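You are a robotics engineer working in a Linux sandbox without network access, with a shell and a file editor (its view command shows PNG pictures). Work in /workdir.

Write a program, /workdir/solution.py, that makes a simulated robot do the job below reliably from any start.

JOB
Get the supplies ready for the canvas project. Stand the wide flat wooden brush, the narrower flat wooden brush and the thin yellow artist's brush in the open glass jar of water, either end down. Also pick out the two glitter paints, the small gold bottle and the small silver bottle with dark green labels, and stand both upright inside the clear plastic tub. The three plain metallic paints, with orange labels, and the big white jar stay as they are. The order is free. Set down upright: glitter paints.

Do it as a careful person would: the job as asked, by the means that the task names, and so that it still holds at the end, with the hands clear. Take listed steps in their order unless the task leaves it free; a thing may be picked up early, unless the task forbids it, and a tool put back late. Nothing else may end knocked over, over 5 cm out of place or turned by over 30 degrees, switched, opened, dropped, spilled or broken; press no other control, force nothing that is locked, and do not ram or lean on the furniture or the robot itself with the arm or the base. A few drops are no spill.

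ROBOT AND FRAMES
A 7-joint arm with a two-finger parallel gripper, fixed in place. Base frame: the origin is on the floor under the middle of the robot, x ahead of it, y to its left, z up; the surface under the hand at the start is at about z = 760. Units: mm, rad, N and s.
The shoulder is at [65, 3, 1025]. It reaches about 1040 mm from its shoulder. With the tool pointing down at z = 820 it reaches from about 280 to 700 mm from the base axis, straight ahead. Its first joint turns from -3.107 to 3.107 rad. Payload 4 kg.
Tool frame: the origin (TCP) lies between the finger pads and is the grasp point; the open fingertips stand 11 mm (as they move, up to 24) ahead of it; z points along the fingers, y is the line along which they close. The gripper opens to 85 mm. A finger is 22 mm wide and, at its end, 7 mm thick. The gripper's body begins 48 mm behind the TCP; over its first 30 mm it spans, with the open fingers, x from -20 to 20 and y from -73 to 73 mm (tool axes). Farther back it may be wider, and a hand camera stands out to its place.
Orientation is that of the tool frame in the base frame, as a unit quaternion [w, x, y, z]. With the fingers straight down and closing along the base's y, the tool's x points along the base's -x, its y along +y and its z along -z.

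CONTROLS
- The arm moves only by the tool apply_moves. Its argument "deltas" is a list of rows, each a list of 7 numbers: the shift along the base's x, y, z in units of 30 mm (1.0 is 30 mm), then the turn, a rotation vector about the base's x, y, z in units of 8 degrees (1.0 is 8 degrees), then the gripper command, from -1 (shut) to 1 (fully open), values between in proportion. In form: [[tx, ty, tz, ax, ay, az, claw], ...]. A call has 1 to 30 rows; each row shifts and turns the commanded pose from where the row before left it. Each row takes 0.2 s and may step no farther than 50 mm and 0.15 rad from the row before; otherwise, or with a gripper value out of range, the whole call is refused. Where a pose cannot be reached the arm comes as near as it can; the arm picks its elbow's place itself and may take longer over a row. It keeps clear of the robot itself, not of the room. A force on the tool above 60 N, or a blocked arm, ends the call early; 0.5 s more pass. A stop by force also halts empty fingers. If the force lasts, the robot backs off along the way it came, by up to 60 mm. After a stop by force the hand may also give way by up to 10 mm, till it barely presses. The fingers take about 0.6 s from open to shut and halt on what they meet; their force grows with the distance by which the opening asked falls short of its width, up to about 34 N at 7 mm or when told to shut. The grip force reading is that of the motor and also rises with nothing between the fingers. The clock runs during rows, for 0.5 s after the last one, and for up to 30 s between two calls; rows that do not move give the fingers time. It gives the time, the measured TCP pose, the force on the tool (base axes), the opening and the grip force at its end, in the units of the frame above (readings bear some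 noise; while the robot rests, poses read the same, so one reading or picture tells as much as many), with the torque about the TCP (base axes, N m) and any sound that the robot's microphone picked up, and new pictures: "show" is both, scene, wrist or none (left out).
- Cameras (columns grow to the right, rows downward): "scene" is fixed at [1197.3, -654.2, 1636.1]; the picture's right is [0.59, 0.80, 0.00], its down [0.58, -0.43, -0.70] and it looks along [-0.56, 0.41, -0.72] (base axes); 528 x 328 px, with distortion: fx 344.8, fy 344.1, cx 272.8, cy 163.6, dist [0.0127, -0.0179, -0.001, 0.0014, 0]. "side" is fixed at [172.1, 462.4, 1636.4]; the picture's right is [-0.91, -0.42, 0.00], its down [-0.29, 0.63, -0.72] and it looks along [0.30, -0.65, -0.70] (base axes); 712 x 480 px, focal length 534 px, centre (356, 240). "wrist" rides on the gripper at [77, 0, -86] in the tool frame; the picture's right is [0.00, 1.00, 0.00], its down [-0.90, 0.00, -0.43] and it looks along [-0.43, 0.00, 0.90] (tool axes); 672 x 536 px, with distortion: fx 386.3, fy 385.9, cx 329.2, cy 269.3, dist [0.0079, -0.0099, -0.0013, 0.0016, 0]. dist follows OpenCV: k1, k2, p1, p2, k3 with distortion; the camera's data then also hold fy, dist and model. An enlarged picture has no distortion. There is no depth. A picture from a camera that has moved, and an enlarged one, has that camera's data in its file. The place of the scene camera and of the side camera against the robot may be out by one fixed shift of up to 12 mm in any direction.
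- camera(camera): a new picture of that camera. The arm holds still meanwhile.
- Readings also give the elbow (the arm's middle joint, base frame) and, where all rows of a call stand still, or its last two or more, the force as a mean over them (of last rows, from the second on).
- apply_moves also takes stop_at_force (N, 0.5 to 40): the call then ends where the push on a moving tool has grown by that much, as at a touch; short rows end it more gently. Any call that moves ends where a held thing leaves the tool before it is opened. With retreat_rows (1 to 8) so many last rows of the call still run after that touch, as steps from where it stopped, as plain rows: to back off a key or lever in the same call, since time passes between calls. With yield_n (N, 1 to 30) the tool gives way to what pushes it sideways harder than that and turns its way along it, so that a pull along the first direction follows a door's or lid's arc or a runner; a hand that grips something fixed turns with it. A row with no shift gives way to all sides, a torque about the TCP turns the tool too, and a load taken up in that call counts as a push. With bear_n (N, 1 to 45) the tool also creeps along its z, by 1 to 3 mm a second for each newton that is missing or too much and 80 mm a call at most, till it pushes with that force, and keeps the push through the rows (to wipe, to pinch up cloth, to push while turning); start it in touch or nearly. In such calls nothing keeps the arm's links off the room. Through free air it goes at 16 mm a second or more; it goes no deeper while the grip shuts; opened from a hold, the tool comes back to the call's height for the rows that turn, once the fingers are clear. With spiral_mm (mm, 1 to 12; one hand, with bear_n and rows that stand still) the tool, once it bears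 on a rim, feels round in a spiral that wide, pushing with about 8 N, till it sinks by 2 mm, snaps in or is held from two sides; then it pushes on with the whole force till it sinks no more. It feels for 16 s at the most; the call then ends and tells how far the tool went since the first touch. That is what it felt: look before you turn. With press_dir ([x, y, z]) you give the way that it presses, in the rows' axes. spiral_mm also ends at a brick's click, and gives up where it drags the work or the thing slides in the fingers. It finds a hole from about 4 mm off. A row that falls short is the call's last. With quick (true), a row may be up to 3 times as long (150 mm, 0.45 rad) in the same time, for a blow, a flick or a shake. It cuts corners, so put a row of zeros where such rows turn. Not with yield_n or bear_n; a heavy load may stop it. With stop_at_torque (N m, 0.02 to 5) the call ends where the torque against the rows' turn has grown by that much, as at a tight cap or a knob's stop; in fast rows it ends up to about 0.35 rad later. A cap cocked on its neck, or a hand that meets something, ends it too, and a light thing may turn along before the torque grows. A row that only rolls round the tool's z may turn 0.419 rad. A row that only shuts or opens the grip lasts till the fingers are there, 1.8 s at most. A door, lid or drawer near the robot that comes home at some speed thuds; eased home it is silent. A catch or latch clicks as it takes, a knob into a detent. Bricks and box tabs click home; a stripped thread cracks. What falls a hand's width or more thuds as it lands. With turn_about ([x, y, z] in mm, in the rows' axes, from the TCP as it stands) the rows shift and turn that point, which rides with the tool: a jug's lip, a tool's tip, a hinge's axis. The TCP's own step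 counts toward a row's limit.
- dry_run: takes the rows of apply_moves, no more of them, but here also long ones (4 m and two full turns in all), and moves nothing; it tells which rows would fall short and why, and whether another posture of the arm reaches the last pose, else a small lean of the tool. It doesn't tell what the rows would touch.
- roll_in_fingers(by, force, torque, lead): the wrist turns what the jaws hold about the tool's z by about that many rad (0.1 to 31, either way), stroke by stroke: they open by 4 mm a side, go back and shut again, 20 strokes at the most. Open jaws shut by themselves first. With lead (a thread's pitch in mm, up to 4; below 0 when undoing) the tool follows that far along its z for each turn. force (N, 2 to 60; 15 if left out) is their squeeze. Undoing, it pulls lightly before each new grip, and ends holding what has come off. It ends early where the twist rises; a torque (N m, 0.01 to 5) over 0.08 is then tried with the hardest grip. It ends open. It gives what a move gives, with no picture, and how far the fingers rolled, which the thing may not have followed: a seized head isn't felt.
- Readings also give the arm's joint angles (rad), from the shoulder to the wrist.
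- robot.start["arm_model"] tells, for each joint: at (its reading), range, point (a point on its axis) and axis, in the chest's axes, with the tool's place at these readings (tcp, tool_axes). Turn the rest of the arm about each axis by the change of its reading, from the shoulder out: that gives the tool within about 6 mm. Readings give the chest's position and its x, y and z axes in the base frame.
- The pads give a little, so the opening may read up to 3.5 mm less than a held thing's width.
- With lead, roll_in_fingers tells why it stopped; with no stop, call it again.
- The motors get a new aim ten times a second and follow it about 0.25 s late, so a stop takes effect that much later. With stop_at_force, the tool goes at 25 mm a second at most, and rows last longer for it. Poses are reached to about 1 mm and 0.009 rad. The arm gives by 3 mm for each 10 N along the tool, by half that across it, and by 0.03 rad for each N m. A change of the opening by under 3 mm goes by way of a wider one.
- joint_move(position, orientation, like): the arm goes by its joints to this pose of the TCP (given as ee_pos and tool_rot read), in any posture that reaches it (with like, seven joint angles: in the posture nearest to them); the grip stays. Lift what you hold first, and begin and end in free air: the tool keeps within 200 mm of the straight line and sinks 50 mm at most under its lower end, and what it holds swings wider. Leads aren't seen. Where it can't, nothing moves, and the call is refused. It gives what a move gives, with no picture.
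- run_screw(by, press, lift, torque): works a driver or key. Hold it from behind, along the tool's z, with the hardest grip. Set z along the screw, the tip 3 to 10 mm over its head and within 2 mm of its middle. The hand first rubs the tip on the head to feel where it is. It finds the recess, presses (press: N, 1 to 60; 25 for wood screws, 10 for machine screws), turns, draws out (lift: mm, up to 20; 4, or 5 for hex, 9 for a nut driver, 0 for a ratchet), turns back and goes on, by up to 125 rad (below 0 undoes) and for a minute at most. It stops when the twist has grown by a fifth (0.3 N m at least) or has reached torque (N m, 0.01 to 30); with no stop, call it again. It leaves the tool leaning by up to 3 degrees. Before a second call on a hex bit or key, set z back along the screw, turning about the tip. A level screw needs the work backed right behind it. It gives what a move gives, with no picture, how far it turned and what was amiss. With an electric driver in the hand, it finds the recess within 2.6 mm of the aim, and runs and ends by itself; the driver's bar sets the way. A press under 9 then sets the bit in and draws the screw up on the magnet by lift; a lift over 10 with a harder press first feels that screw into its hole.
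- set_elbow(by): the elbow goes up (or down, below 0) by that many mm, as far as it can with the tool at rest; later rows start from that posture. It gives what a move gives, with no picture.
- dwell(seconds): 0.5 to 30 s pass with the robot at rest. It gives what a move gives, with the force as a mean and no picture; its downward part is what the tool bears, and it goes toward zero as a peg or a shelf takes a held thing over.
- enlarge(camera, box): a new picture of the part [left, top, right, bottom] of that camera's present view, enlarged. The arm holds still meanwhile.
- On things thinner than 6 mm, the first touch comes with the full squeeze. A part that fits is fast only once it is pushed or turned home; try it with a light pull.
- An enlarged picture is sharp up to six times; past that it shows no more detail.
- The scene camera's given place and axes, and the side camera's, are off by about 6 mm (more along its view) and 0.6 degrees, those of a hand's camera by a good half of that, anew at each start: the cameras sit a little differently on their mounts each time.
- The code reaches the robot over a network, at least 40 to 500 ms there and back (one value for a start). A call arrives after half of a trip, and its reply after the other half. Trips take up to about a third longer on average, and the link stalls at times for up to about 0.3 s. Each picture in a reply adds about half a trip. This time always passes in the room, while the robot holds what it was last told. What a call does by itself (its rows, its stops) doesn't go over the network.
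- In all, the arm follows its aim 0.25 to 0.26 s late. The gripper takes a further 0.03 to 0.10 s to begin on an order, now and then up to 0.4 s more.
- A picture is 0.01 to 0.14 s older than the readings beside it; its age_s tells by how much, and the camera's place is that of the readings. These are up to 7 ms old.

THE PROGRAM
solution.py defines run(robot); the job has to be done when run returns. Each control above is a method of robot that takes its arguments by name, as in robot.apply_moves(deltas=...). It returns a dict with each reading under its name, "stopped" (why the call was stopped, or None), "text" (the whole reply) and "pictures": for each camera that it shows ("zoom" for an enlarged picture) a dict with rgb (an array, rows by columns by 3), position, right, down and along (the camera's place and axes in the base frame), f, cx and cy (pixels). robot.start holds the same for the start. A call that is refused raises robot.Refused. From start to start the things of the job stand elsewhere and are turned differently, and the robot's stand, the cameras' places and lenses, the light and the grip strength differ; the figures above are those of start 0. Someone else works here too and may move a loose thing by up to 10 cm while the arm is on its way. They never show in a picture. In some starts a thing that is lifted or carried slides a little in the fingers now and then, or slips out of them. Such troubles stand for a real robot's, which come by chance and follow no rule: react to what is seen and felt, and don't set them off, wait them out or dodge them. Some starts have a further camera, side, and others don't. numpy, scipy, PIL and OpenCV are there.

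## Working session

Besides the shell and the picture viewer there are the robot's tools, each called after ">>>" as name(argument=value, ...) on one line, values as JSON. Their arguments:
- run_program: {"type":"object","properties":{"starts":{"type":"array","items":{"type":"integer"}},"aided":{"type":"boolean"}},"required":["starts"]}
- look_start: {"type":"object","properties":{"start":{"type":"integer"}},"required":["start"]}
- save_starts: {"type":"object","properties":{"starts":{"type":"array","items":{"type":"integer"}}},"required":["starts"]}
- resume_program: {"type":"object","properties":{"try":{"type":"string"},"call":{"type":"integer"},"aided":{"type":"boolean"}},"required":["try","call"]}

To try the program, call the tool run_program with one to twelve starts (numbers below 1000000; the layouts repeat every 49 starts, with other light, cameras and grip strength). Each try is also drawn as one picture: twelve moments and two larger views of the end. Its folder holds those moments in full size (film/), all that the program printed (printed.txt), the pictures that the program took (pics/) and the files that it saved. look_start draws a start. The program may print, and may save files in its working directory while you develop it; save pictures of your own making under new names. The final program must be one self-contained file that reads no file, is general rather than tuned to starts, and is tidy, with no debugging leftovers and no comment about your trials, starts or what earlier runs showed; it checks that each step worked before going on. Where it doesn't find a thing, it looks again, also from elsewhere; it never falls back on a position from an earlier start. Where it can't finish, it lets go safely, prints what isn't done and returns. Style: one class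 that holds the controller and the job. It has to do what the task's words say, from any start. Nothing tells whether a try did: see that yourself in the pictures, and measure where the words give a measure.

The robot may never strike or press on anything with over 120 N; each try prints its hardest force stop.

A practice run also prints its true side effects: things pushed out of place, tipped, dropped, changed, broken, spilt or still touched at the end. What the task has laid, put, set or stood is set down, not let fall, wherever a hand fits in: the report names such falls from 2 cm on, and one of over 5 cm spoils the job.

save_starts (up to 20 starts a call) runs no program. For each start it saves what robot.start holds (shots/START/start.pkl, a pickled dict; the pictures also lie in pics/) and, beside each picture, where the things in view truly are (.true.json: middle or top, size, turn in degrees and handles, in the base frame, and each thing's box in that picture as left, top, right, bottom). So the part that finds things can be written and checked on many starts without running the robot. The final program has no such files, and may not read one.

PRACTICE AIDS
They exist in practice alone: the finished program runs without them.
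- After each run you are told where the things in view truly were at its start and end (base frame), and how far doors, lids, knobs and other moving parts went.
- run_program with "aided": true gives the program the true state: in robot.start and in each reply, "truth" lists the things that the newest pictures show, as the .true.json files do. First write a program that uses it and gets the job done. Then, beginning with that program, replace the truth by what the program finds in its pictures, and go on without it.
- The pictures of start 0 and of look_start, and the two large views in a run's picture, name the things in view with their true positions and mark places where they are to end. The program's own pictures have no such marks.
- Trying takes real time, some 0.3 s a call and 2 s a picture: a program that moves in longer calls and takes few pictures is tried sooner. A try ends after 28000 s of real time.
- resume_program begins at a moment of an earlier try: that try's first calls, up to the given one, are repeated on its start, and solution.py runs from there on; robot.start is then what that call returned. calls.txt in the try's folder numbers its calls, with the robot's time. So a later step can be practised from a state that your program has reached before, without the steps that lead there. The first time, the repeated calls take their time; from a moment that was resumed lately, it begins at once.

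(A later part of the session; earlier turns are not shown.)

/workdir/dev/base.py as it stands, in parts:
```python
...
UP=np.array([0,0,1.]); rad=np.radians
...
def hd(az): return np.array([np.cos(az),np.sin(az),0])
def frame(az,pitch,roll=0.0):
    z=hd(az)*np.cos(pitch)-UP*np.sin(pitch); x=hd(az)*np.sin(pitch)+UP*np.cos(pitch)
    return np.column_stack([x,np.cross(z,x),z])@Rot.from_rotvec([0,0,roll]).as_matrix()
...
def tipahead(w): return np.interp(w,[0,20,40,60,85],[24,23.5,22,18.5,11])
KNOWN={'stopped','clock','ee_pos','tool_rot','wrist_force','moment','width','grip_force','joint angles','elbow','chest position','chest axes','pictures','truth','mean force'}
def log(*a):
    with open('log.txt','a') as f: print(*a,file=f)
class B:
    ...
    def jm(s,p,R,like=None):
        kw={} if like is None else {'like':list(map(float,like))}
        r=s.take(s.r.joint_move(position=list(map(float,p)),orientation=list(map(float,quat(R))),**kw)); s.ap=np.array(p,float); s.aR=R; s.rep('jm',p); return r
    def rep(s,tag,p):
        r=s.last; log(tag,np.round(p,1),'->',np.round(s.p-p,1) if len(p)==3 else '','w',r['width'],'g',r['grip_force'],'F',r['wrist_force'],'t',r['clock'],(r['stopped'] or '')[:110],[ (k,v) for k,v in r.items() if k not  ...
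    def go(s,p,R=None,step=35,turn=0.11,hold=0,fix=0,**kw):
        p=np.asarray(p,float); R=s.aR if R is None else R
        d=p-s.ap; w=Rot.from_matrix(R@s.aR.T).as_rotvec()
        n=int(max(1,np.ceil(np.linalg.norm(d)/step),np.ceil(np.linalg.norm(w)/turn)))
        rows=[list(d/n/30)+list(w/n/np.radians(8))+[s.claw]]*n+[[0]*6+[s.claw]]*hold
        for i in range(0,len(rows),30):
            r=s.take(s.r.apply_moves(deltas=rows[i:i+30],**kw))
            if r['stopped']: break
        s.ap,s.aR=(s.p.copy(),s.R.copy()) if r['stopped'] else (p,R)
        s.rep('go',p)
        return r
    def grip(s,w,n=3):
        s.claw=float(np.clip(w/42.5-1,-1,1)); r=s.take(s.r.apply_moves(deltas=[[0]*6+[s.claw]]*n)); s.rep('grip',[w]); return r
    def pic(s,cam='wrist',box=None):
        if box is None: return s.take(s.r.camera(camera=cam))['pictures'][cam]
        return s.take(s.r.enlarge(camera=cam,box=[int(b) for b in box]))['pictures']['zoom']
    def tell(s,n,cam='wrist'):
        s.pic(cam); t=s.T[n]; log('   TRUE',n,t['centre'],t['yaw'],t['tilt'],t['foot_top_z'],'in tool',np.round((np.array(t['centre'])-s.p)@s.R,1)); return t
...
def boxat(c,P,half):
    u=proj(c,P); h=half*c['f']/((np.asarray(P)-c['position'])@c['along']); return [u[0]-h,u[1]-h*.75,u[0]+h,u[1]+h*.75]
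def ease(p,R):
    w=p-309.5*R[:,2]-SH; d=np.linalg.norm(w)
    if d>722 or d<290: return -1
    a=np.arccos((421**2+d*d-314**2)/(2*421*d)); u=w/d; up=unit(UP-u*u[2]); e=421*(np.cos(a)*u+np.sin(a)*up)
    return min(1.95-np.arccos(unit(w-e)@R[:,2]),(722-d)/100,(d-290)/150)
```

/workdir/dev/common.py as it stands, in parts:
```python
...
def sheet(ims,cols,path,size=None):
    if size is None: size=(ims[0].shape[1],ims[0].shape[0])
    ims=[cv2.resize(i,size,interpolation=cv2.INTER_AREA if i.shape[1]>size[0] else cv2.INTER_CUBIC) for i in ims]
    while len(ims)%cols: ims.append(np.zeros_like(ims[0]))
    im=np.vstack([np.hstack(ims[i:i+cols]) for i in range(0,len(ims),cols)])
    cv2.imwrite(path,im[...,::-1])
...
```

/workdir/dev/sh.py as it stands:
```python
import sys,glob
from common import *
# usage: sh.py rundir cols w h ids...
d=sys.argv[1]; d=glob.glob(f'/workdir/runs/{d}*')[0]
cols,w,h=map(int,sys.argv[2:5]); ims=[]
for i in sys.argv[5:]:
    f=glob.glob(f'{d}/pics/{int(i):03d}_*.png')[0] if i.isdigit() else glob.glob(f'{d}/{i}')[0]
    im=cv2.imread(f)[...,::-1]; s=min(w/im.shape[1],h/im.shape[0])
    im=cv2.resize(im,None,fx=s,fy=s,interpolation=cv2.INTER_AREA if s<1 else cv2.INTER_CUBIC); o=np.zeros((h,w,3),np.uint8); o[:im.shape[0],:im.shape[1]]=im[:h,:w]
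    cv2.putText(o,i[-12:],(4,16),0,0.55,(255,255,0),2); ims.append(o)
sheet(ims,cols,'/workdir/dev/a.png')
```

```bash
cd /workdir; sed -n 30,46p runs/007_start4/log.txt | cut -c1-170; echo; grep -n "gold" -A1 runs/007_start6/log.txt | cut -c1-190| sed -n 3,10p;  grep  "gold" runs/007_start6/log.txt | tail -2;  grep "silver" runs/007_start6/log.txt | tail -7| cut -c1-150; grep -h "stopped\|\[(" runs/007_start*/log.txt | sed 's/.* t [0-9.]* //; s/row [0-9]*/row/' | cut -c1-120 | sort | uniq -c; cd dev; python3 -c "
from common import *
ims=[]
for s in [1,3,4,5,7,8]:
    f=sorted(glob.glob(f'/workdir/runs/007_start{s}/pics/*zoom.png')); ims.append(cv2.imread(f[-1])[...,::-1])
sheet(ims,6,'a.png',(330,280))"
```

```text
go [ 638.3  -46.6 1030. ] -> [1.9 0.5 1.6] w 22.2 g 0.1 F [-0.2, 0.2, 0.7] t 51.7  [("joints allow a turn about the tool's z of", [3.84, -3.84])]
   TRUE narrow chip brush [674.0, -91.0, 804.0] -6.0 26 [758.0, 850.0] in tool [-64.7  42.8 221.2]
grip [44] ->  w 44.1 g 0.1 F [-0.7, 0.2, 0.8] t 53.8  [("joints allow a turn about the tool's z of", [3.84, -3.84])]
go [645.3 -84.  908.6] -> [2.1 0.2 0. ] w 44.1 g 0.1 F [-0.4, -0.5, 0.1] t 55.4  [("joints allow a turn about the tool's z of", [4.014, -3.84])]
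   TRUE narrow chip brush [674.0, -91.0, 804.0] -6.0 26 [758.0, 850.0] in tool [ -6.1   4.8 107.9]
go [656.  -85.1 835.3] -> [ 0.7 -0.  -0.9] w 44.1 g 0.0 F [-0.4, -0.6, -0.3] t 58.2  [("joints allow a turn about the tool's z of", [4.014, -3.84])]
   TRUE narrow chip brush [674.0, -91.0, 804.0] -6.0 26 [758.0, 850.0] in tool [ 7.7  4.1 34.4]
go [663.7 -85.9 811.5] -> [ 0.7  0.3 -1.1] w 44.1 g 0.1 F [0.2, 1.2, 0.3] t 60.8  [("joints allow a turn about the tool's z of", [4.014, -3.84])]
go [664.2 -80.9 811.5] -> [ 1.7  1.7 -0.8] w 44.1 g 0.1 F [0.3, -1.1, -0.2] t 62.2  [("joints allow a turn about the tool's z of", [4.014, -3.84])]
go [703.6 -85.1 830.8] -> [ 1.4  0.1 -1.2] w 44.1 g 0.0 F [-0.4, -0.8, 0.0] t 64.8  [("joints allow a turn about the tool's z of", [3.84, -3.665])]
   TRUE narrow chip brush [683.0, -91.0, 807.0] -1.0 26 [759.0, 854.0] in tool [-27.1   8.5  15. ]
grip [0] ->  w 32.9 g 30.5 F [0.3, 0.3, 0.3] t 66.8  [("joints allow a turn about the tool's z of", [3.84, -3.665])]
   TRUE narrow chip brush [682.0, -83.0, 807.0] -3.0 27 [759.0, 855.0] in tool [-28.9   1.7  14.4]
go [705.1 -84.  889.6] -> [ 0.6  1.7 -1.4] w 32.3 g 30.0 F [-0.2, -0.1, -0.6] t 68.9  [("joints allow a turn about the tool's z of", [3.84, -3.665])]
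   TRUE narrow chip brush [683.0, -81.0, 865.0] -4.0 27 [818.0, 913.0] in tool [-28.7   1.3  15.1]
go [626.1 -73.9 998.2] -> [2.2 1.7 0.1] w 32.3 g 29.7 F [-0.3, 0.8, -0.8] t 71.0  [("joints allow a turn about the tool's z of", [3.84, -3.84])]
   TRUE narrow chip brush [606.0, -71.0, 975.0] -4.0 27 [928.0, 1023.0] in tool [-28.4   1.3  15.3]

--
109:   TRUE gold glitter paint bottle [865.0, -57.0, 867.0] -93.0 0 [821.0, 913.0] in tool [-69.4   8.6 152.7]
110-go [861.1 -53.9 951.7] -> [-16.1  27.8  23. ] w 37.5 g 0.1 F [-0.1, 0.5, 0.0] t 131.6  [("joints allow a turn about the tool's z of", [2.618, -4.014])]
111:   TRUE gold glitter paint bottle [865.0, -57.0, 867.0] -93.0 0 [821.0, 913.0] in tool [-36.   10.9 107.4]
112-go [861.1 -53.9 916.7] -> [-16.1  27.7  23.4] w 37.5 g 0.0 F [-0.6, 0.7, 0.4] t 133.7  [("joints allow a turn about the tool's z of", [2.793, -4.014])]
--
114:   TRUE gold glitter paint bottle [865.0, -57.0, 867.0] -93.0 0 [821.0, 913.0] in tool [-15.5  11.5  79.5]
115-go [ 861.1  -53.9 1001.7] -> [-17.1  27.   23.9] w 0.0 g 25.7 F [0.5, 0.2, 0.8] t 137.2  [("joints allow a turn about the tool's z of", [2.618, -3.84])]
   TRUE gold glitter paint bottle [865.0, -57.0, 867.0] -93.0 0 [821.0, 913.0] in tool [-16.9  11.   80.4]
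   TRUE gold glitter paint bottle [865.0, -57.0, 867.0] -93.0 0 [821.0, 913.0] in tool [-67.7   9.1 149.7]
   TRUE silver glitter paint bottle [889.0, -88.0, 867.0] -76.0 0 [821.0, 913.0] in tool [-79.6  22.6 146.6]
   TRUE silver glitter paint bottle [889.0, -88.0, 867.0] -76.0 0 [821.0, 913.0] in tool [-47.3  24.2 101.7]
   TRUE silver glitter paint bottle [889.0, -88.0, 867.0] -76.0 0 [821.0, 913.0] in tool [-27.5  25.   75. ]
   TRUE silver glitter paint bottle [889.0, -88.0, 867.0] -76.0 0 [821.0, 913.0] in tool [-77.   23.8 143.2]
   TRUE silver glitter paint bottle [889.0, -88.0, 867.0] -76.0 0 [821.0, 913.0] in tool [-20.9 -62.3 182.8]
   TRUE silver glitter paint bottle [889.0, -88.0, 867.0] -76.0 0 [821.0, 913.0] in tool [ 25.7 -61.5 117.8]
   TRUE silver glitter paint bottle [889.0, -88.0, 867.0] -76.0 0 [821.0, 913.0] in tool [-20.8 -63.1 183.1]
      1  [("joints allow a turn about the tool's z of", [0.175, -0.175])]
      1  [("joints allow a turn about the tool's z of", [0.349, -5.934])]
      1  [("joints allow a turn about the tool's z of", [0.524, -5.585])]
      1  [("joints allow a turn about the tool's z of", [0.698, -5.585])]
      1  [("joints allow a turn about the tool's z of", [0.698, -5.76])]
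      2  [("joints allow a turn about the tool's z of", [2.094, -6.283])]
      3  [("joints allow a turn about the tool's z of", [2.269, -4.014])]
      2  [("joints allow a turn about the tool's z of", [2.269, -4.189])]
      3  [("joints allow a turn about the tool's z of", [2.269, -5.934])]
      5  [("joints allow a turn about the tool's z of", [2.269, -6.109])]
     10  [("joints allow a turn about the tool's z of", [2.269, -6.283])]
      6  [("joints allow a turn about the tool's z of", [2.443, -3.665])]
      4  [("joints allow a turn about the tool's z of", [2.443, -3.84])]
      1  [("joints allow a turn about the tool's z of", [2.443, -5.585])]
     10  [("joints allow a turn about the tool's z of", [2.443, -5.76])]
      7  [("joints allow a turn about the tool's z of", [2.443, -5.934])]
      4  [("joints allow a turn about the tool's z of", [2.443, -6.109])]
      1  [("joints allow a turn about the tool's z of", [2.443, -6.283])]
     12  [("joints allow a turn about the tool's z of", [2.618, -3.84])]
      7  [("joints allow a turn about the tool's z of", [2.618, -4.014])]
      5  [("joints allow a turn about the tool's z of", [2.618, -5.411])]
      5  [("joints allow a turn about the tool's z of", [2.618, -5.585])]
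     12  [("joints allow a turn about the tool's z of", [2.618, -5.76])]
      3  [("joints allow a turn about the tool's z of", [2.618, -5.934])]
      1  [("joints allow a turn about the tool's z of", [2.618, -6.109])]
      3  [("joints allow a turn about the tool's z of", [2.793, -3.491])]
      1  [("joints allow a turn about the tool's z of", [2.793, -3.84])]
      6  [("joints allow a turn about the tool's z of", [2.793, -4.014])]
      6  [("joints allow a turn about the tool's z of", [2.793, -5.411])]
     11  [("joints allow a turn about the tool's z of", [2.793, -5.585])]
      3  [("joints allow a turn about the tool's z of", [2.793, -5.76])]
      5  [("joints allow a turn about the tool's z of", [2.793, -5.934])]
      1  [("joints allow a turn about the tool's z of", [2.793, -6.109])]
      4  [("joints allow a turn about the tool's z of", [2.967, -3.142])]
      2  [("joints allow a turn about the tool's z of", [2.967, -5.411])]
      1  [("joints allow a turn about the tool's z of", [2.967, -5.585])]
     22  [("joints allow a turn about the tool's z of", [3.142, -3.142])]
     11  [("joints allow a turn about the tool's z of", [3.142, -3.316])]
      2  [("joints allow a turn about the tool's z of", [3.142, -5.411])]
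      3  [("joints allow a turn about the tool's z of", [3.142, -5.585])]
      1  [("joints allow a turn about the tool's z of", [3.142, -6.109])]
      3  [("joints allow a turn about the tool's z of", [3.142, -6.283])]
     11  [("joints allow a turn about the tool's z of", [3.316, -2.967])]
     16  [("joints allow a turn about the tool's z of", [3.316, -3.142])]
     23  [("joints allow a turn about the tool's z of", [3.316, -3.316])]
      5  [("joints allow a turn about the tool's z of", [3.316, -3.491])]
      3  [("joints allow a turn about the tool's z of", [3.316, -6.283])]
      2  [("joints allow a turn about the tool's z of", [3.491, -2.967])]
     10  [("joints allow a turn about the tool's z of", [3.491, -3.142])]
     22  [("joints allow a turn about the tool's z of", [3.491, -3.316])]
      5  [("joints allow a turn about the tool's z of", [3.491, -3.491])]
      3  [("joints allow a turn about the tool's z of", [3.491, -3.665])]
      1  [("joints allow a turn about the tool's z of", [3.491, -5.934])]
     15  [("joints allow a turn about the tool's z of", [3.665, -3.491])]
      4  [("joints allow a turn about the tool's z of", [3.665, -3.665])]
      7  [("joints allow a turn about the tool's z of", [3.665, -3.84])]
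      2  [("joints allow a turn about the tool's z of", [3.665, -4.014])]
      1  [("joints allow a turn about the tool's z of", [3.84, -3.316])]
      3  [("joints allow a turn about the tool's z of", [3.84, -3.491])]
     19  [("joints allow a turn about the tool's z of", [3.84, -3.665])]
     72  [("joints allow a turn about the tool's z of", [3.84, -3.84])]
     18  [("joints allow a turn about the tool's z of", [3.84, -4.014])]
      6  [("joints allow a turn about the tool's z of", [4.014, -3.491])]
     13  [("joints allow a turn about the tool's z of", [4.014, -3.665])]
     41  [("joints allow a turn about the tool's z of", [4.014, -3.84])]
      1  [("joints allow a turn about the tool's z of", [4.014, -4.014])]
      5  [("joints allow a turn about the tool's z of", [4.189, -3.491])]
      5  [("joints allow a turn about the tool's z of", [4.189, -3.665])]
      8  [("joints allow a turn about the tool's z of", [4.189, -4.014])]
      1  [("joints allow a turn about the tool's z of", [4.538, -6.283])]
      1  [('out of reach, approached as far as the arm can', 'row (row 4: joint 4 at its end (1 is at the shoulder); short by 12
      1  [('out of reach, approached as far as the arm can', 'row (row 4: joint 4 at its end (1 is at the shoulder); short by 6.
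      1  [('out of reach, approached as far as the arm can', 'row (row 6: joint 4 at its end (1 is at the shoulder); short by 10
      1  [('out of reach, approached as far as the arm can', 'row (row 7: joint 4 at its end (1 is at the shoulder); short by 16
      1  [('out of reach, approached as far as the arm can', 'row (row 7: joint 4 at its end (1 is at the shoulder); short by 19
      1  [('out of reach, approached as far as the arm can', 'row (row 7: joint 4 at its end (1 is at the shoulder); short by 5.
     11 stopped in row: the force on the tool changed by as much as was asked; the commanded pose now lies on the r [("joints al
     44 stopped in row: the force on the tool changed by as much as was asked; the commanded pose now lies on the ro [("joints a
      5 stopped in row: the held thing left the tool; the commanded pose is now the measured one [("joints allow a turn about th
```

View /workdir/dev/a.png

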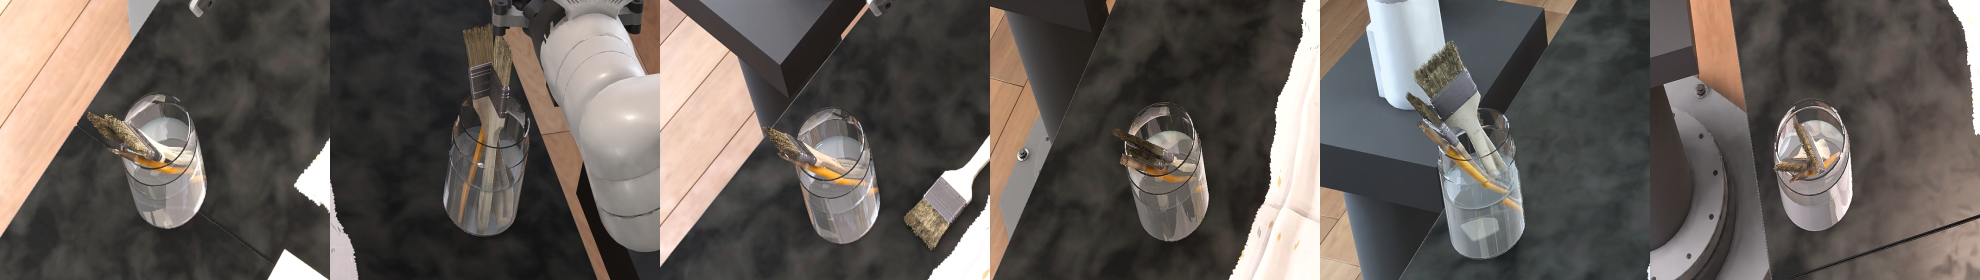

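```bash
cd /workdir; sed -i 's/\[("joints allow[^)]*)\]//; s/("joints allow[^)]*)//' runs/007_start*/log.txt; for s in 3 4 6; do echo == $s; grep -B2 -A1 "held thing" runs/007_start$s/log.txt | cut -c1-150; done; echo; grep -A16 "^pitch" runs/007_start5/log.txt | cut -c1-150 | head -17
```

```text
== 3
grip [0] ->  w 0.0 g 35.0 F [0.0, 1.7, 2.1] t 162.2  
   TRUE gold glitter paint bottle [974.0, 97.0, 867.0] 97.0 0 [821.0, 913.0] in tool [-51.7  -0.3  61.5]
go [ 967.    96.3 1000.1] -> [  0.5  -0.8 -42.5] w 0.0 g 36.6 F [-0.3, 0.1, -1.3] t 164.2 stopped in row 3: the held thing left the tool; the commande
   TRUE gold glitter paint bottle [974.0, 97.0, 867.0] 97.0 0 [821.0, 913.0] in tool [-59.8  -0.6  68.4]
--
grip [0] ->  w 0.0 g 35.1 F [-0.1, 0.1, 3.1] t 179.7  
   TRUE gold glitter paint bottle [973.0, 102.0, 869.0] 98.0 8 [820.0, 917.0] in tool [-52.8  -5.4  61.4]
go [ 967.    96.3 1000.1] -> [ -0.8  -1.1 -43.8] w 0.0 g 36.0 F [0.0, -0.2, -1.8] t 181.6 stopped in row 3: the held thing left the tool; the commande
   TRUE gold glitter paint bottle [974.0, 96.0, 867.0] 98.0 0 [821.0, 913.0] in tool [-57.3  -0.1  69. ]
--
grip [0] ->  w 0.1 g 34.8 F [-0.6, 0.6, 3.2] t 196.7  
   TRUE gold glitter paint bottle [974.0, 96.0, 867.0] 98.0 0 [821.0, 913.0] in tool [-52.3   0.6  61.3]
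go [ 967.    95.3 1000.1] -> [  0.2   0.1 -38.1] w 0.1 g 36.2 F [-0.4, 0.3, 0.9] t 198.7 stopped in row 3: the held thing left the tool; the commanded
   TRUE gold glitter paint bottle [974.0, 96.0, 867.0] 98.0 0 [821.0, 913.0] in tool [-62.7  -0.2  71.7]
--
grip [0] ->  w 28.7 g 45.0 F [-1.0, 0.1, 4.5] t 215.1  
   TRUE silver glitter paint bottle [851.0, 91.0, 867.0] -47.0 1 [821.0, 914.0] in tool [-16.4   0.1  50.2]
go [ 844.8   90.5 1002.1] -> [-0.9 -0.  -1.4] w 0.3 g 36.1 F [0.8, -0.3, 0.0] t 218.2 stopped in row 6: the held thing left the tool; the commanded po
   TRUE silver glitter paint bottle [850.0, 97.0, 867.0] -43.0 0 [821.0, 913.0] in tool [-49.8  -5.9 124.3]
== 4
grip [0] ->  w 0.0 g 20.1 F [-0.4, -1.4, 2.6] t 127.9  
   TRUE wide chip brush [666.0, -135.0, 765.0] -14.0 0 [760.0, 769.0] in tool [-23.9   0.6  33.5]
go [ 694.2 -141.8  854.2] -> [ -1.2   0.8 -45.4] w 0.0 g 21.3 F [0.7, -0.1, 0.8] t 129.7 stopped in row 3: the held thing left the tool; the commanded
   TRUE wide chip brush [666.0, -135.0, 765.0] -14.0 0 [760.0, 770.0] in tool [-20.    1.1  47.8]
== 6

pitch 60
grip [38] ->  w 38.3 g 0.0 F [0.1, -0.6, -0.7] t 160.2  
go [ 860.8   45.7 1006.7] -> [-0.8  0.5  1.3] w 38.3 g 0.0 F [0.1, -0.2, 0.3] t 162.7  
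   TRUE gold glitter paint bottle [865.0, 43.0, 867.0] -93.0 0 [821.0, 913.0] in tool [-65.   -0.5 125.2]
go [860.8  45.7 951.7] -> [-0.8 -0.4  1.1] w 38.3 g 0.0 F [-0.3, 0.1, 0.4] t 165.5  
   TRUE gold glitter paint bottle [865.0, 43.0, 867.0] -93.0 0 [821.0, 913.0] in tool [-38.   -1.1  77.1]
go [860.8  45.7 916.7] -> [ 0.3 -1.   0.8] w 38.3 g 0.0 F [0.6, 0.7, 0.5] t 168.4  
grip [0] ->  w 28.1 g 25.6 F [0.0, 0.5, 4.2] t 170.2  
   TRUE gold glitter paint bottle [866.0, 42.0, 867.0] -92.0 1 [821.0, 914.0] in tool [-22.   -0.4  49.3]
go [ 860.8   45.7 1001.7] -> [-0.3 -2.5  0.6] w 28.1 g 25.9 F [-0.1, -0.2, -1.1] t 173.1  
   TRUE gold glitter paint bottle [865.0, 40.0, 948.0] -92.0 1 [902.0, 995.0] in tool [-22.2   0.2  49.9]
go [ 852.   -68.2 1001.7] -> [-0.3  2.2  2.3] w 28.1 g 25.7 F [0.3, 0.1, -0.3] t 176.2  
   TRUE gold glitter paint bottle [857.0, -68.0, 949.0] -64.0 1 [903.0, 996.0] in tool [-22.6   1.6  50.4]
go [ 852.   -68.2 1001.7] -> [0.4 0.7 1.4] w 28.1 g 26.1 F [-0.8, -0.2, -1.6] t 178.0  
go [852.  -68.2 931.7] -> [-0.2  0.  -0.5] w 28.1 g 26.1 F [-0.2, 0.6, -1.4] t 181.8  
go [852.  -68.2 906.7] -> [ 0.5 -0.1 18.1] w 28.1 g 25.8 F [-0.2, -0.1, 1.1] t 183.7 stopped in row 5: the force on the tool changed by as much as was
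   TRUE gold glitter paint bottle [858.0, -69.0, 871.0] -64.0 1 [825.0, 918.0] in tool [-21.8   0.1  49.5]
```

```bash
cd /workdir; cat > dev/drift.py <<'E'
import re,sys,glob,numpy as np
for f in sorted(glob.glob(f'/workdir/runs/{sys.argv[1]}*/log.txt')):
    out=[];cur=None
    for l in open(f):
        if l.startswith('grip [0]'): cur=[]; w=l.split(' w ')[1].split()[0]
        elif l.startswith('grip') and cur is not None:
            if cur and float(w)>3:
                a=np.array([c[1] for c in cur]); out.append(f'{cur[0][0][:4]} w{w} {np.abs(a-a[0]).max(0).round(0)}')
            cur=None
        elif 'TRUE' in l and cur is not None: cur.append((l.split('TRUE ')[1],np.array(l.split('in tool [')[1].strip(' ]\n').split(),float)))
    print(f.split('/')[3],' | '.join(out))
E
python3 dev/drift.py 007; grep -B8 -A3 "row 6: the held" runs/007_start3/log.txt | cut -c1-140; ls runs/007_start3/pics | grep wrist.png | tail -16 | tr '\n' ' '
```

```text
007_start1 yell w7.2 [1. 1. 1.] | narr w32.3 [1. 0. 2.] | wide w46.8 [1. 1. 1.] | gold w28.4 [0. 0. 1.] | silv w33.1 [0. 1. 0.]
007_start2 yell w7.0 [1. 1. 1.]
007_start3 yell w7.1 [3. 1. 1.] | narr w32.9 [1. 2. 0.] | wide w7.8 [1. 1. 1.] | silv w28.7 [ 51. 112. 140.] | silv w28.2 [0. 0. 0.]
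007_start4 yell w7.3 [0. 1. 1.] | narr w32.9 [1. 1. 1.] | wide w46.3 [ 5.  1. 27.] | gold w28.0 [1. 1. 0.] | silv w33.1 [1. 1. 0.]
007_start5 yell w6.8 [1. 0. 1.] | narr w32.5 [1. 1. 1.] | wide w46.8 [1. 1. 1.] | gold w28.1 [1. 2. 1.] | silv w33.1 [1. 0. 1.]
007_start6 yell w7.1 [2. 1. 1.] | narr w32.0 [2. 1. 1.] | silv w26.2 [ 53.  87. 108.]
007_start7 yell w7.2 [1. 1. 0.] | narr w32.7 [0. 1. 1.] | wide w13.1 [4. 9. 8.] | gold w27.8 [1. 0. 0.] | silv w33.3 [0. 1. 0.]
007_start8 yell w7.3 [1. 1. 1.] | narr w32.4 [1. 0. 0.] | wide w8.2 [1. 1. 1.] | gold w33.4 [1. 1. 0.] | silv w28.0 [1. 1. 0.]
grip [38] ->  w 38.1 g 0.1 F [0.3, -0.5, 0.1] t 205.7  
go [ 844.8   90.5 1007.1] -> [-0.6  0.8 -1.7] w 38.1 g 0.1 F [-0.1, -0.1, 0.5] t 207.7  
   TRUE silver glitter paint bottle [849.0, 91.0, 867.0] -47.0 0 [821.0, 913.0] in tool [-52.8   0.5 128. ]
go [844.8  90.5 952.1] -> [-1.2 -0.2 -2.2] w 38.1 g 0.1 F [0.2, -0.5, -0.5] t 210.4  
   TRUE silver glitter paint bottle [849.0, 91.0, 867.0] -47.0 0 [821.0, 913.0] in tool [-29.6  -0.2  77.6]
go [844.8  90.5 917.1] -> [-0.7 -0.4 -2.7] w 38.1 g 0.1 F [0.2, -0.1, 0.1] t 213.4  
grip [0] ->  w 28.7 g 45.0 F [-1.0, 0.1, 4.5] t 215.1  
   TRUE silver glitter paint bottle [851.0, 91.0, 867.0] -47.0 1 [821.0, 914.0] in tool [-16.4   0.1  50.2]
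go [ 844.8   90.5 1002.1] -> [-0.9 -0.  -1.4] w 0.3 g 36.1 F [0.8, -0.3, 0.0] t 218.2 stopped in row 6: the held thing left the tool; the co
   TRUE silver glitter paint bottle [850.0, 97.0, 867.0] -43.0 0 [821.0, 913.0] in tool [-49.8  -5.9 124.3]
go [ 759.9  -13.4 1050. ] -> [ 0.3  0.2 -0.9] w 0.3 g 35.9 F [0.6, -0.1, -0.9] t 221.6  
   TRUE silver glitter paint bottle [850.0, 97.0, 867.0] -43.0 0 [821.0, 913.0] in tool [ -66.9 -112.   190.6]
145_wrist.png 148_wrist.png 150_wrist.png 153_wrist.png 156_wrist.png 158_wrist.png 162_wrist.png 164_wrist.png 166_wrist.png 170_wrist.png 172_wrist.png 175_wrist.png 177_wrist.png 180_wrist.png 184_wrist.png 187_wrist.png 
```

```bash
cd /workdir
python3 - <<'E'
s=open('dev/base.py').read()
s=s.replace("'mean force'}","'mean force',\"joints allow a turn about the tool's z of\"}")
s=s.replace("if r['stopped']: break","if r['stopped'] or any('out of reach' in k for k in r): break")
s=s.replace("if r['stopped'] else (p,R)","if r['stopped'] or any('out of reach' in k for k in r) else (p,R)")
s=s.replace("'w',r['width']","'q',np.round(r['joint angles'],1),'w',r['width']")
s=s.replace("box=[int(b) for b in box]","box=[int(np.clip(b,0,m)) for b,m in zip(box,s.r.start['pictures'][cam]['rgb'].shape[1::-1]*2)]")
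open('dev/base.py','w').write(s)
E
cat dev/base.py > solution.py; cat >> solution.py <<'E'
def run(robot):
    b=B(robot); log(robot.start['joint angles'])
    st=np.array(b.T['round display stand']['centre']); az=np.arctan2(st[1],st[0])
    home=hd(az)*600+UP*1000; Rh=frame(az,rad(80),np.pi)
    b.jm(home,Rh,[az-0.3,0.3,0.4,1.5,-0.2,1.3,-2.6])
    for k,(n,width,L,s,op) in enumerate([('wide chip brush',20,97,-50,32),('narrow chip brush',20,97,-50,32),('yellow artist brush',7,90,-45,26)]):
      for attempt in range(2):
        b.held=''
        t=b.tell(n); y=rad(t['yaw']); pit=rad(26) if t['centre'][2]>790 else 0; a=hd(y)*np.cos(pit)+UP*np.sin(pit); left=hd(y+np.pi/2)
        R=frame(y,rad(58),np.pi); g=np.array(t['centre'])+a*s
        depth=tipahead(width)-(11 if pit else 1); tcp=g-R[:,2]*depth
        ent=tcp+a*43-left*(op/2+3.5-14.5) if k==1 and pit else tcp
        b.grip(op); b.go(ent-R[:,2]*60+UP*40,R); b.tell(n); b.go(ent-R[:,2]*25,R,step=10); t2=b.tell(n)
        if np.linalg.norm(np.array(t2['centre'])-t['centre'])>2: b.go(b.p+UP*80); continue
        b.go(ent,R,step=4,stop_at_force=3); b.tell(n)
        if k==1 and pit:
            b.go(ent-left*8,step=2); b.tell(n); b.tell('yellow artist brush'); b.go(tcp-left*14,step=5,stop_at_force=3); b.tell(n); b.tell('yellow artist brush')
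        b.held=n; b.grip(0); t=b.tell(n)
        foot=(np.array(t['centre'])+a*L-b.p)@b.R
        b.go(b.p+UP*60,step=15); b.tell(n); b.go(hd(az)*520+UP*1060); b.tell(n)
        if b.last['width']<3: continue
        jar=np.array(b.T['rinsing jar']['centre']); ja=np.arctan2(jar[1],jar[0])
        lean=rad([12,12,12][k]); pitch=rad(32)-pit+lean
        opts=[(ease(jar+UP*95,frame(ja+d,pitch)),ja+d) for d in rad(np.arange(-100,1,10))]
        u=max(opts)[1]; R=frame(u,pitch); off=[-10,-16,-22][k]
        tip=np.array([jar[0],jar[1],765])+hd(u)*off; hover=tip-R@foot+UP*140
        b.go(hover-hd(u)*100,R); b.tell(n,'scene'); b.tell(n)
        if b.last['width']<3: b.go(home,Rh); continue
        jar2=np.array(b.T['rinsing jar']['centre']); tip[:2]+=(jar2-jar)[:2]
        b.go(tip-R@foot+UP*140,R); b.tell(n); b.go(tip-R@foot+UP*20,R,step=8,stop_at_force=2)
        if not b.last['stopped']: b.go(tip-R@foot-UP*12,R,step=3,stop_at_force=2)
        b.tell(n); b.grip(width+14); b.held=''; b.tell(n); b.go(b.p-R[:,2]*70,step=15); b.go(b.p+UP*130); b.tell(n); b.tell('rinsing jar')
        b.pic('side',boxat(robot.start['pictures']['side'],jar2+UP*40,170))
        b.go(home+UP*60,Rh); break
E
```

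```text
(no output)
```

>>> run_program(starts=[9,11,12,26], aided=true)

```text
start 9: the program ran to its end; ended at 181 s after 97 calls; force stops 0; side effects: none; picture: runs/008_start9/film.png
truly, at the start (base frame, mm): wide chip brush middle [686.0, -132.0, 803.0], turned -10.0 degrees; rinsing jar middle [356.0, -137.0, 817.0], turned 97.0 degrees; round display stand middle [904.0, -66.0, 794.0], turned -90.0 degrees; narrow chip brush middle [682.0, -88.0, 806.0], turned -6.0 degrees; yellow artist brush middle [675.0, -64.0, 802.0], turned 0.0 degrees; gold glitter paint bottle middle [865.0, 43.0, 867.0], turned -93.0 degrees; clear mixing tub middle [843.0, -67.0, 854.0], turned -90.0 degrees; silver glitter paint bottle middle [889.0, 12.0, 867.0], turned -76.0 degrees
truly, at the end (base frame, mm): wide chip brush middle [351.0, -156.0, 853.0], turned 70.0 degrees; rinsing jar middle [356.0, -136.0, 817.0], turned 97.0 degrees; round display stand middle [904.0, -66.0, 794.0], turned -90.0 degrees; narrow chip brush middle [359.0, -149.0, 853.0], turned 89.0 degrees; yellow artist brush middle [356.0, -132.0, 847.0], turned 77.0 degrees; gold glitter paint bottle middle [865.0, 43.0, 867.0], turned -93.0 degrees; clear mixing tub middle [843.0, -67.0, 854.0], turned -90.0 degrees; silver glitter paint bottle middle [889.0, 12.0, 867.0], turned -76.0 degrees; drop cloth middle [643.0, -91.0, 763.0]; zip bag middle [723.0, 32.0, 789.0]; gold glitter paint flip lid middle [865.0, 43.0, 919.0], turned to -0.0 degrees (shut 0.0, open 150.0); black bottle cap middle [865.0, 43.0, 908.0], turned -93.0 degrees; silver glitter paint flip lid middle [889.0, 12.0, 919.0], turned to -0.0 degrees (shut 0.0, open 150.0); black bottle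 cap middle [889.0, 12.0, 908.0], turned -76.0 degrees; pearl paint flip lid middle [885.0, -168.0, 919.0], turned to -0.0 degrees (shut 0.0, open 150.0); black bottle cap middle [886.0, -168.0, 908.0], turned -86.0 degrees
truly, parts that move: gold glitter paint flip lid turns from 0 (shut) to 150 (open) degrees: -0 at the start, -0 to -0 on the way, -0 at the end; silver glitter paint flip lid turns from 0 (shut) to 150 (open) degrees: -0 at the start, -0 to -0 on the way, -0 at the end; pearl paint flip lid turns from 0 (shut) to 150 (open) degrees: -0 at the start, -0 to -0 on the way, -0 at the end

start 11: the program ran to its end; ended at 131 s after 97 calls; force stops 0; side effects: none; picture: runs/008_start11/film.png
truly, at the start (base frame, mm): wide chip brush middle [686.0, -82.0, 803.0], turned -10.0 degrees; rinsing jar middle [381.0, -14.0, 817.0], turned -57.0 degrees; round display stand middle [904.0, -16.0, 794.0], turned -90.0 degrees; narrow chip brush middle [682.0, -38.0, 806.0], turned -6.0 degrees; yellow artist brush middle [675.0, -14.0, 802.0], turned 0.0 degrees; gold glitter paint bottle middle [865.0, 93.0, 867.0], turned -93.0 degrees; clear mixing tub middle [843.0, -17.0, 854.0], turned -90.0 degrees; silver glitter paint bottle middle [889.0, 62.0, 867.0], turned -76.0 degrees; drop cloth middle [643.0, -41.0, 763.0]; zip bag middle [723.0, 82.0, 789.0]
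truly, at the end (base frame, mm): wide chip brush middle [385.0, -35.0, 853.0], turned 90.0 degrees; rinsing jar middle [381.0, -14.0, 817.0], turned -57.0 degrees; round display stand middle [904.0, -16.0, 794.0], turned -90.0 degrees; narrow chip brush middle [382.0, -25.0, 851.0], turned 97.0 degrees; yellow artist brush middle [383.0, -10.0, 847.0], turned 100.0 degrees; gold glitter paint bottle middle [865.0, 93.0, 867.0], turned -93.0 degrees; clear mixing tub middle [843.0, -17.0, 854.0], turned -90.0 degrees; silver glitter paint bottle middle [889.0, 62.0, 867.0], turned -76.0 degrees; drop cloth middle [643.0, -41.0, 763.0]; zip bag middle [723.0, 82.0, 789.0]; gold glitter paint flip lid middle [865.0, 93.0, 919.0], turned to -0.0 degrees (shut 0.0, open 150.0); black bottle cap middle [865.0, 93.0, 908.0], turned -93.0 degrees; silver glitter paint flip lid middle [889.0, 62.0, 919.0], turned to -0.0 degrees (shut 0.0, open 150.0); black bottle cap middle [889.0, 62.0, 908.0], turned -76.0 degrees; pearl paint flip lid middle [885.0, -118.0, 919.0], turned to -0.0 degrees (shut 0.0, open 150.0); black bottle cap middle [886.0, -118.0, 908.0], turned -86.0 degrees
truly, parts that move: gold glitter paint flip lid turns from 0 (shut) to 150 (open) degrees: -0 at the start, -0 to -0 on the way, -0 at the end; silver glitter paint flip lid turns from 0 (shut) to 150 (open) degrees: -0 at the start, -0 to -0 on the way, -0 at the end; pearl paint flip lid turns from 0 (shut) to 150 (open) degrees: -0 at the start, -0 to -0 on the way, -0 at the end

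start 12: the program ran to its end; ended at 133 s after 97 calls; force stops 0; side effects: none; picture: runs/008_start12/film.png
truly, at the start (base frame, mm): wide chip brush middle [686.0, -132.0, 803.0], turned -10.0 degrees; rinsing jar middle [400.0, -519.0, 817.0], turned 138.0 degrees; round display stand middle [904.0, -66.0, 794.0], turned -90.0 degrees; narrow chip brush middle [682.0, -88.0, 806.0], turned -6.0 degrees; yellow artist brush middle [675.0, -64.0, 802.0], turned 0.0 degrees; gold glitter paint bottle middle [865.0, 43.0, 867.0], turned -93.0 degrees; clear mixing tub middle [843.0, -67.0, 854.0], turned -90.0 degrees; silver glitter paint bottle middle [889.0, 12.0, 867.0], turned -76.0 degrees
truly, at the end (base frame, mm): wide chip brush middle [396.0, -539.0, 853.0], turned 71.0 degrees; rinsing jar middle [398.0, -518.0, 817.0], turned 136.0 degrees; round display stand middle [904.0, -66.0, 794.0], turned -90.0 degrees; narrow chip brush middle [398.0, -530.0, 851.0], turned 80.0 degrees; yellow artist brush middle [400.0, -515.0, 847.0], turned 87.0 degrees; gold glitter paint bottle middle [865.0, 43.0, 867.0], turned -93.0 degrees; clear mixing tub middle [843.0, -67.0, 854.0], turned -90.0 degrees; silver glitter paint bottle middle [889.0, 12.0, 867.0], turned -76.0 degrees; drop cloth middle [643.0, -91.0, 763.0]; zip bag middle [723.0, 32.0, 789.0]; gold glitter paint flip lid middle [865.0, 43.0, 919.0], turned to -0.0 degrees (shut 0.0, open 150.0); black bottle cap middle [865.0, 43.0, 908.0], turned -93.0 degrees; silver glitter paint flip lid middle [889.0, 12.0, 919.0], turned to -0.0 degrees (shut 0.0, open 150.0); black bottle cap middle [889.0, 12.0, 908.0], turned -76.0 degrees; pearl paint flip lid middle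 [885.0, -168.0, 919.0], turned to -0.0 degrees (shut 0.0, open 150.0); black bottle cap middle [886.0, -168.0, 908.0], turned -86.0 degrees
truly, parts that move: gold glitter paint flip lid turns from 0 (shut) to 150 (open) degrees: -0 at the start, -0 to -0 on the way, -0 at the end; silver glitter paint flip lid turns from 0 (shut) to 150 (open) degrees: -0 at the start, -0 to -0 on the way, -0 at the end; pearl paint flip lid turns from 0 (shut) to 150 (open) degrees: -0 at the start, -0 to -0 on the way, -0 at the end

start 26: the program ran to its end; ended at 117 s after 96 calls; force stops 0; side effects: none; picture: runs/008_start26/film.png
truly, at the start (base frame, mm): wide chip brush middle [427.0, -543.0, 803.0], turned -55.0 degrees; rinsing jar middle [11.0, -493.0, 817.0], turned 178.0 degrees; round display stand middle [628.0, -650.0, 794.0], turned -135.0 degrees; narrow chip brush middle [455.0, -509.0, 806.0], turned -51.0 degrees; yellow artist brush middle [467.0, -487.0, 802.0], turned -45.0 degrees; gold glitter paint bottle middle [678.0, -546.0, 867.0], turned -138.0 degrees; clear mixing tub middle [585.0, -608.0, 854.0], turned -135.0 degrees; silver glitter paint bottle middle [673.0, -585.0, 867.0], turned -121.0 degrees
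truly, at the end (base frame, mm): wide chip brush middle [-11.0, -499.0, 854.0], turned 16.0 degrees; rinsing jar middle [11.0, -493.0, 817.0], turned 178.0 degrees; round display stand middle [628.0, -650.0, 794.0], turned -135.0 degrees; narrow chip brush middle [0.0, -505.0, 854.0], turned 47.0 degrees; yellow artist brush middle [11.0, -500.0, 847.0], turned 38.0 degrees; gold glitter paint bottle middle [678.0, -546.0, 867.0], turned -138.0 degrees; clear mixing tub middle [585.0, -608.0, 854.0], turned -135.0 degrees; silver glitter paint bottle middle [673.0, -585.0, 867.0], turned -121.0 degrees; drop cloth middle [427.0, -483.0, 763.0]; zip bag middle [570.0, -453.0, 789.0]; gold glitter paint flip lid middle [678.0, -546.0, 919.0], turned to -0.0 degrees (shut 0.0, open 150.0); black bottle cap middle [678.0, -546.0, 908.0], turned -138.0 degrees; silver glitter paint flip lid middle [673.0, -585.0, 919.0], turned to -0.0 degrees (shut 0.0, open 150.0); black bottle cap middle [673.0, -585.0, 908.0], turned -121.0 degrees; pearl paint flip lid middle [543.0, -709.0, 919.0], turned to -0.0 degrees (shut 0.0, open 150.0); black bottle cap middle [543.0, -709.0, 908.0], turned -131.0 degrees
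truly, parts that move: gold glitter paint flip lid turns from 0 (shut) to 150 (open) degrees: -0 at the start, -0 to -0 on the way, -0 at the end; silver glitter paint flip lid turns from 0 (shut) to 150 (open) degrees: -0 at the start, -0 to -0 on the way, -0 at the end; pearl paint flip lid turns from 0 (shut) to 150 (open) degrees: -0 at the start, -0 to -0 on the way, -0 at the end
```

```bash
cd /workdir; python3 dev/drift.py 008; sed -n 1,2p runs/008_start9/log.txt | cut -c1-120;  sed -n 28,62p runs/008_start9/log.txt | sed 's/ F \[[^]]*\]//; s/chip brush//; s/stopped in row/STOP/'| cut -c1-130; grep -c "out of" runs/008*/log.txt;  ls runs/008_start9/pics | grep png | tr '\n' ' ' | sed 's/.png//g; s/_wrist//g'
```

```text
008_start11 wide w22.1 [0. 1. 0.] | narr w19.0 [0. 0. 1.] | yell w6.0 [0. 0. 1.]
008_start12 wide w21.6 [1. 1. 1.] | narr w20.5 [1. 1. 1.] | yell w5.6 [1. 1. 1.]
008_start26 wide w22.3 [1. 1. 0.] | narr w21.5 [7. 2. 3.] | yell w5.5 [1. 1. 1.]
008_start9 wide w21.6 [0. 0. 1.] | narr w20.9 [1. 1. 1.] | yell w5.6 [1. 1. 1.]
[2.059, -0.26, 1.372, 1.527, 0.255, 1.663, 2.471]
jm [ 598.4  -43.7 1000. ] -> [ 0.1 -0.1 -0.4] q [ 0.1  0.5  0.3  1.4 -0.1  1.1 -3. ] w 85.2 g 0.1 F [-0.8, 0.9, -1.0] t 
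go [ 367.4  -79.  1065.7] -> [-0.9  0.6  0. ] q [ 1.2  0.7  1.1  1.9  0.5  1.4 -2.1] w 33.7 g 0.1 t 62.6  
   TRUE wide  [348.0, -153.0, 851.0] 63.0 60 [765.0, 937.0] in tool [-179.5    4.3  140.6]
   TRUE rinsing jar [356.0, -137.0, 817.0] 97.0 0 [760.0, 875.0] in tool [-217.2   -0.4  134.9]
go [ 598.4  -43.7 1060. ] -> [-0.2  0.6  0.3] q [ 0.5  0.6  1.1  1.3 -0.6  1.4 -2.7] w 33.7 g 0.1 t 69.6  
   TRUE narrow  [681.0, -88.0, 806.0] -6.0 26 [759.0, 854.0] in tool [-40.4 -38.2 265.4]
grip [32] ->  q [ 0.5  0.6  1.2  1.3 -0.6  1.4 -2.7] w 32.3 g 0.1 t 71.9  
go [636.  -88.3 904.4] -> [-0.7  1.4  1. ] q [ 0.3  0.6  0.7  1.9 -1.2  0.5 -2.1] w 32.3 g 0.0 t 74.0  
   TRUE narrow  [681.0, -88.0, 806.0] -6.0 26 [759.0, 854.0] in tool [ 13.6   4.1 108.5]
go [654.5 -90.2 834.7] -> [-1.1  1.2  0.5] q [ 0.2  0.7  0.5  1.9 -1.5  0.3 -1.7] w 32.3 g 0.1 t 77.3  
   TRUE narrow  [681.0, -88.0, 806.0] -6.0 26 [759.0, 854.0] in tool [-7.6  3.9 39.3]
go [667.6 -91.6 813.5] -> [-5.1  1.6  7.4] q [ 0.2  0.7  0.5  1.9 -1.6  0.3 -1.6] w 32.3 g 0.1 t 80.4 STOP 7: the force on the too
   TRUE narrow  [680.0, -88.0, 806.0] -6.0 26 [759.0, 853.0] in tool [-6.6  3.8 21.8]
go [666.8 -99.6 813.5] -> [-1.6  4.3  7.2] q [ 0.1  0.8  0.5  1.9 -1.6  0.4 -1.6] w 33.7 g 3.7 t 83.5  
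   TRUE narrow  [678.0, -90.0, 805.0] -5.0 26 [759.0, 852.0] in tool [-1.8  6.2 19.9]
   TRUE yellow artist brush [677.0, -68.0, 803.0] 0.0 28 [758.0, 848.0] in tool [ 2.1 28.  20.3]
go [628.3 -96.5 794.7] -> [37.6 -0.4 26.7] q [ 0.1  0.8  0.5  1.9 -1.6  0.4 -1.6] w 32.8 g 0.1 t 86.3 STOP 2: the force on the too
   TRUE narrow  [677.0, -92.0, 805.0] -5.0 26 [758.0, 852.0] in tool [ 0.   5.7 19.6]
   TRUE yellow artist brush [677.0, -69.0, 803.0] 0.0 27 [758.0, 847.0] in tool [ 3.3 28.5 20.4]
grip [0] ->  q [ 0.1  0.8  0.5  1.9 -1.6  0.4 -1.6] w 20.9 g 34.7 t 89.6  
   TRUE narrow  [677.0, -97.0, 804.0] -5.0 27 [757.0, 851.0] in tool [ 0.3  0.2 21. ]
go [665.9 -96.4 881.8] -> [ 0.6  1.3 -0.5] q [ 0.2  0.7  0.6  1.8 -1.3  0.4 -2. ] w 20.9 g 34.7 t 92.4  
   TRUE narrow  [678.0, -97.0, 864.0] -6.0 26 [817.0, 910.0] in tool [-0.4 -1.1 20.8]
go [ 518.6  -37.9 1060. ] -> [0.9 1.4 0.6] q [ 1.5  0.1  1.8  2.  -0.4  0.6 -2.7] w 20.9 g 34.5 t 96.3  
   TRUE narrow  [531.0, -37.0, 1043.0] -6.0 26 [997.0, 1089.0] in tool [-0.2  0.3 21. ]
go [ 378.7  -21.9 1006.3] -> [-1.   1.8 -0.9] q [ 1.2  0.9  1.   1.8  0.4  1.4 -2.1] w 20.9 g 35.1 t 102.3  
   TRUE narrow  [374.0, -40.0, 999.0] 80.0 80 [903.0, 1096.0] in tool [ 0.  -0.3 21.2]
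   TRUE narrow  [374.0, -40.0, 999.0] 80.0 80 [903.0, 1096.0] in tool [ 0.  -0.3 21.2]
go [ 359.6 -120.  1006.3] -> [-0.2  1.6 -0.6] q [ 1.2  0.9  1.1  2.   0.5  1.1 -2.1] w 20.9 g 34.7 t 105.3  
   TRUE narrow  [356.0, -138.0, 999.0] 82.0 80 [903.0, 1096.0] in tool [-0.2 -0.5 21. ]
go [ 359.6 -120.   886.3] -> [-0.7  1.  -1.2] q [ 1.1  1.1  0.9  2.1  0.3  0.9 -2.3] w 20.3 g 34.3 t 111.9  
go [ 359.6 -120.   854.3] -> [-0.6  1.6 27.6] q [ 1.1  1.1  0.9  2.1  0.3  0.9 -2.3] w 20.3 g 35.2 t 113.6 STOP 3: the force on th
   TRUE narrow  [355.0, -139.0, 875.0] 81.0 74 [780.0, 970.0] in tool [-0.1 -0.1 22.1]
grip [34] ->  q [ 1.1  1.1  0.9  2.1  0.3  0.9 -2.3] w 33.6 g 0.1 t 116.2  
   TRUE narrow  [356.0, -150.0, 856.0] 78.0 61 [768.0, 944.0] in tool [-15.9  -3.2  37.8]
go [371.8 -53.7 904.4] -> [ 1.6 -0.3 -0.8] q [ 1.1  1.1  0.9  1.9  0.3  1.2 -2.2] w 33.6 g 0.1 t 118.9  
runs/008_start11/log.txt:0
runs/008_start12/log.txt:0
runs/008_start26/log.txt:0
runs/008_start9/log.txt:0
000_scene 000_side 000 003 006 009 012 014 016 019 022_scene 023 025 029 031 035 036 037_zoom 040 044 047 049 052 053 055 056 059 061 064 067_scene 068 070 074 076 080 081 082_zoom 085 088 091 093 095 098 100 103_scene 104 106 110 112 116 117 118_zoom 
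```

```bash
cd /workdir/dev; python3 sh.py 008_start9 3 600 480 3 47 49 23 25 118
```

```text
(no output)
```

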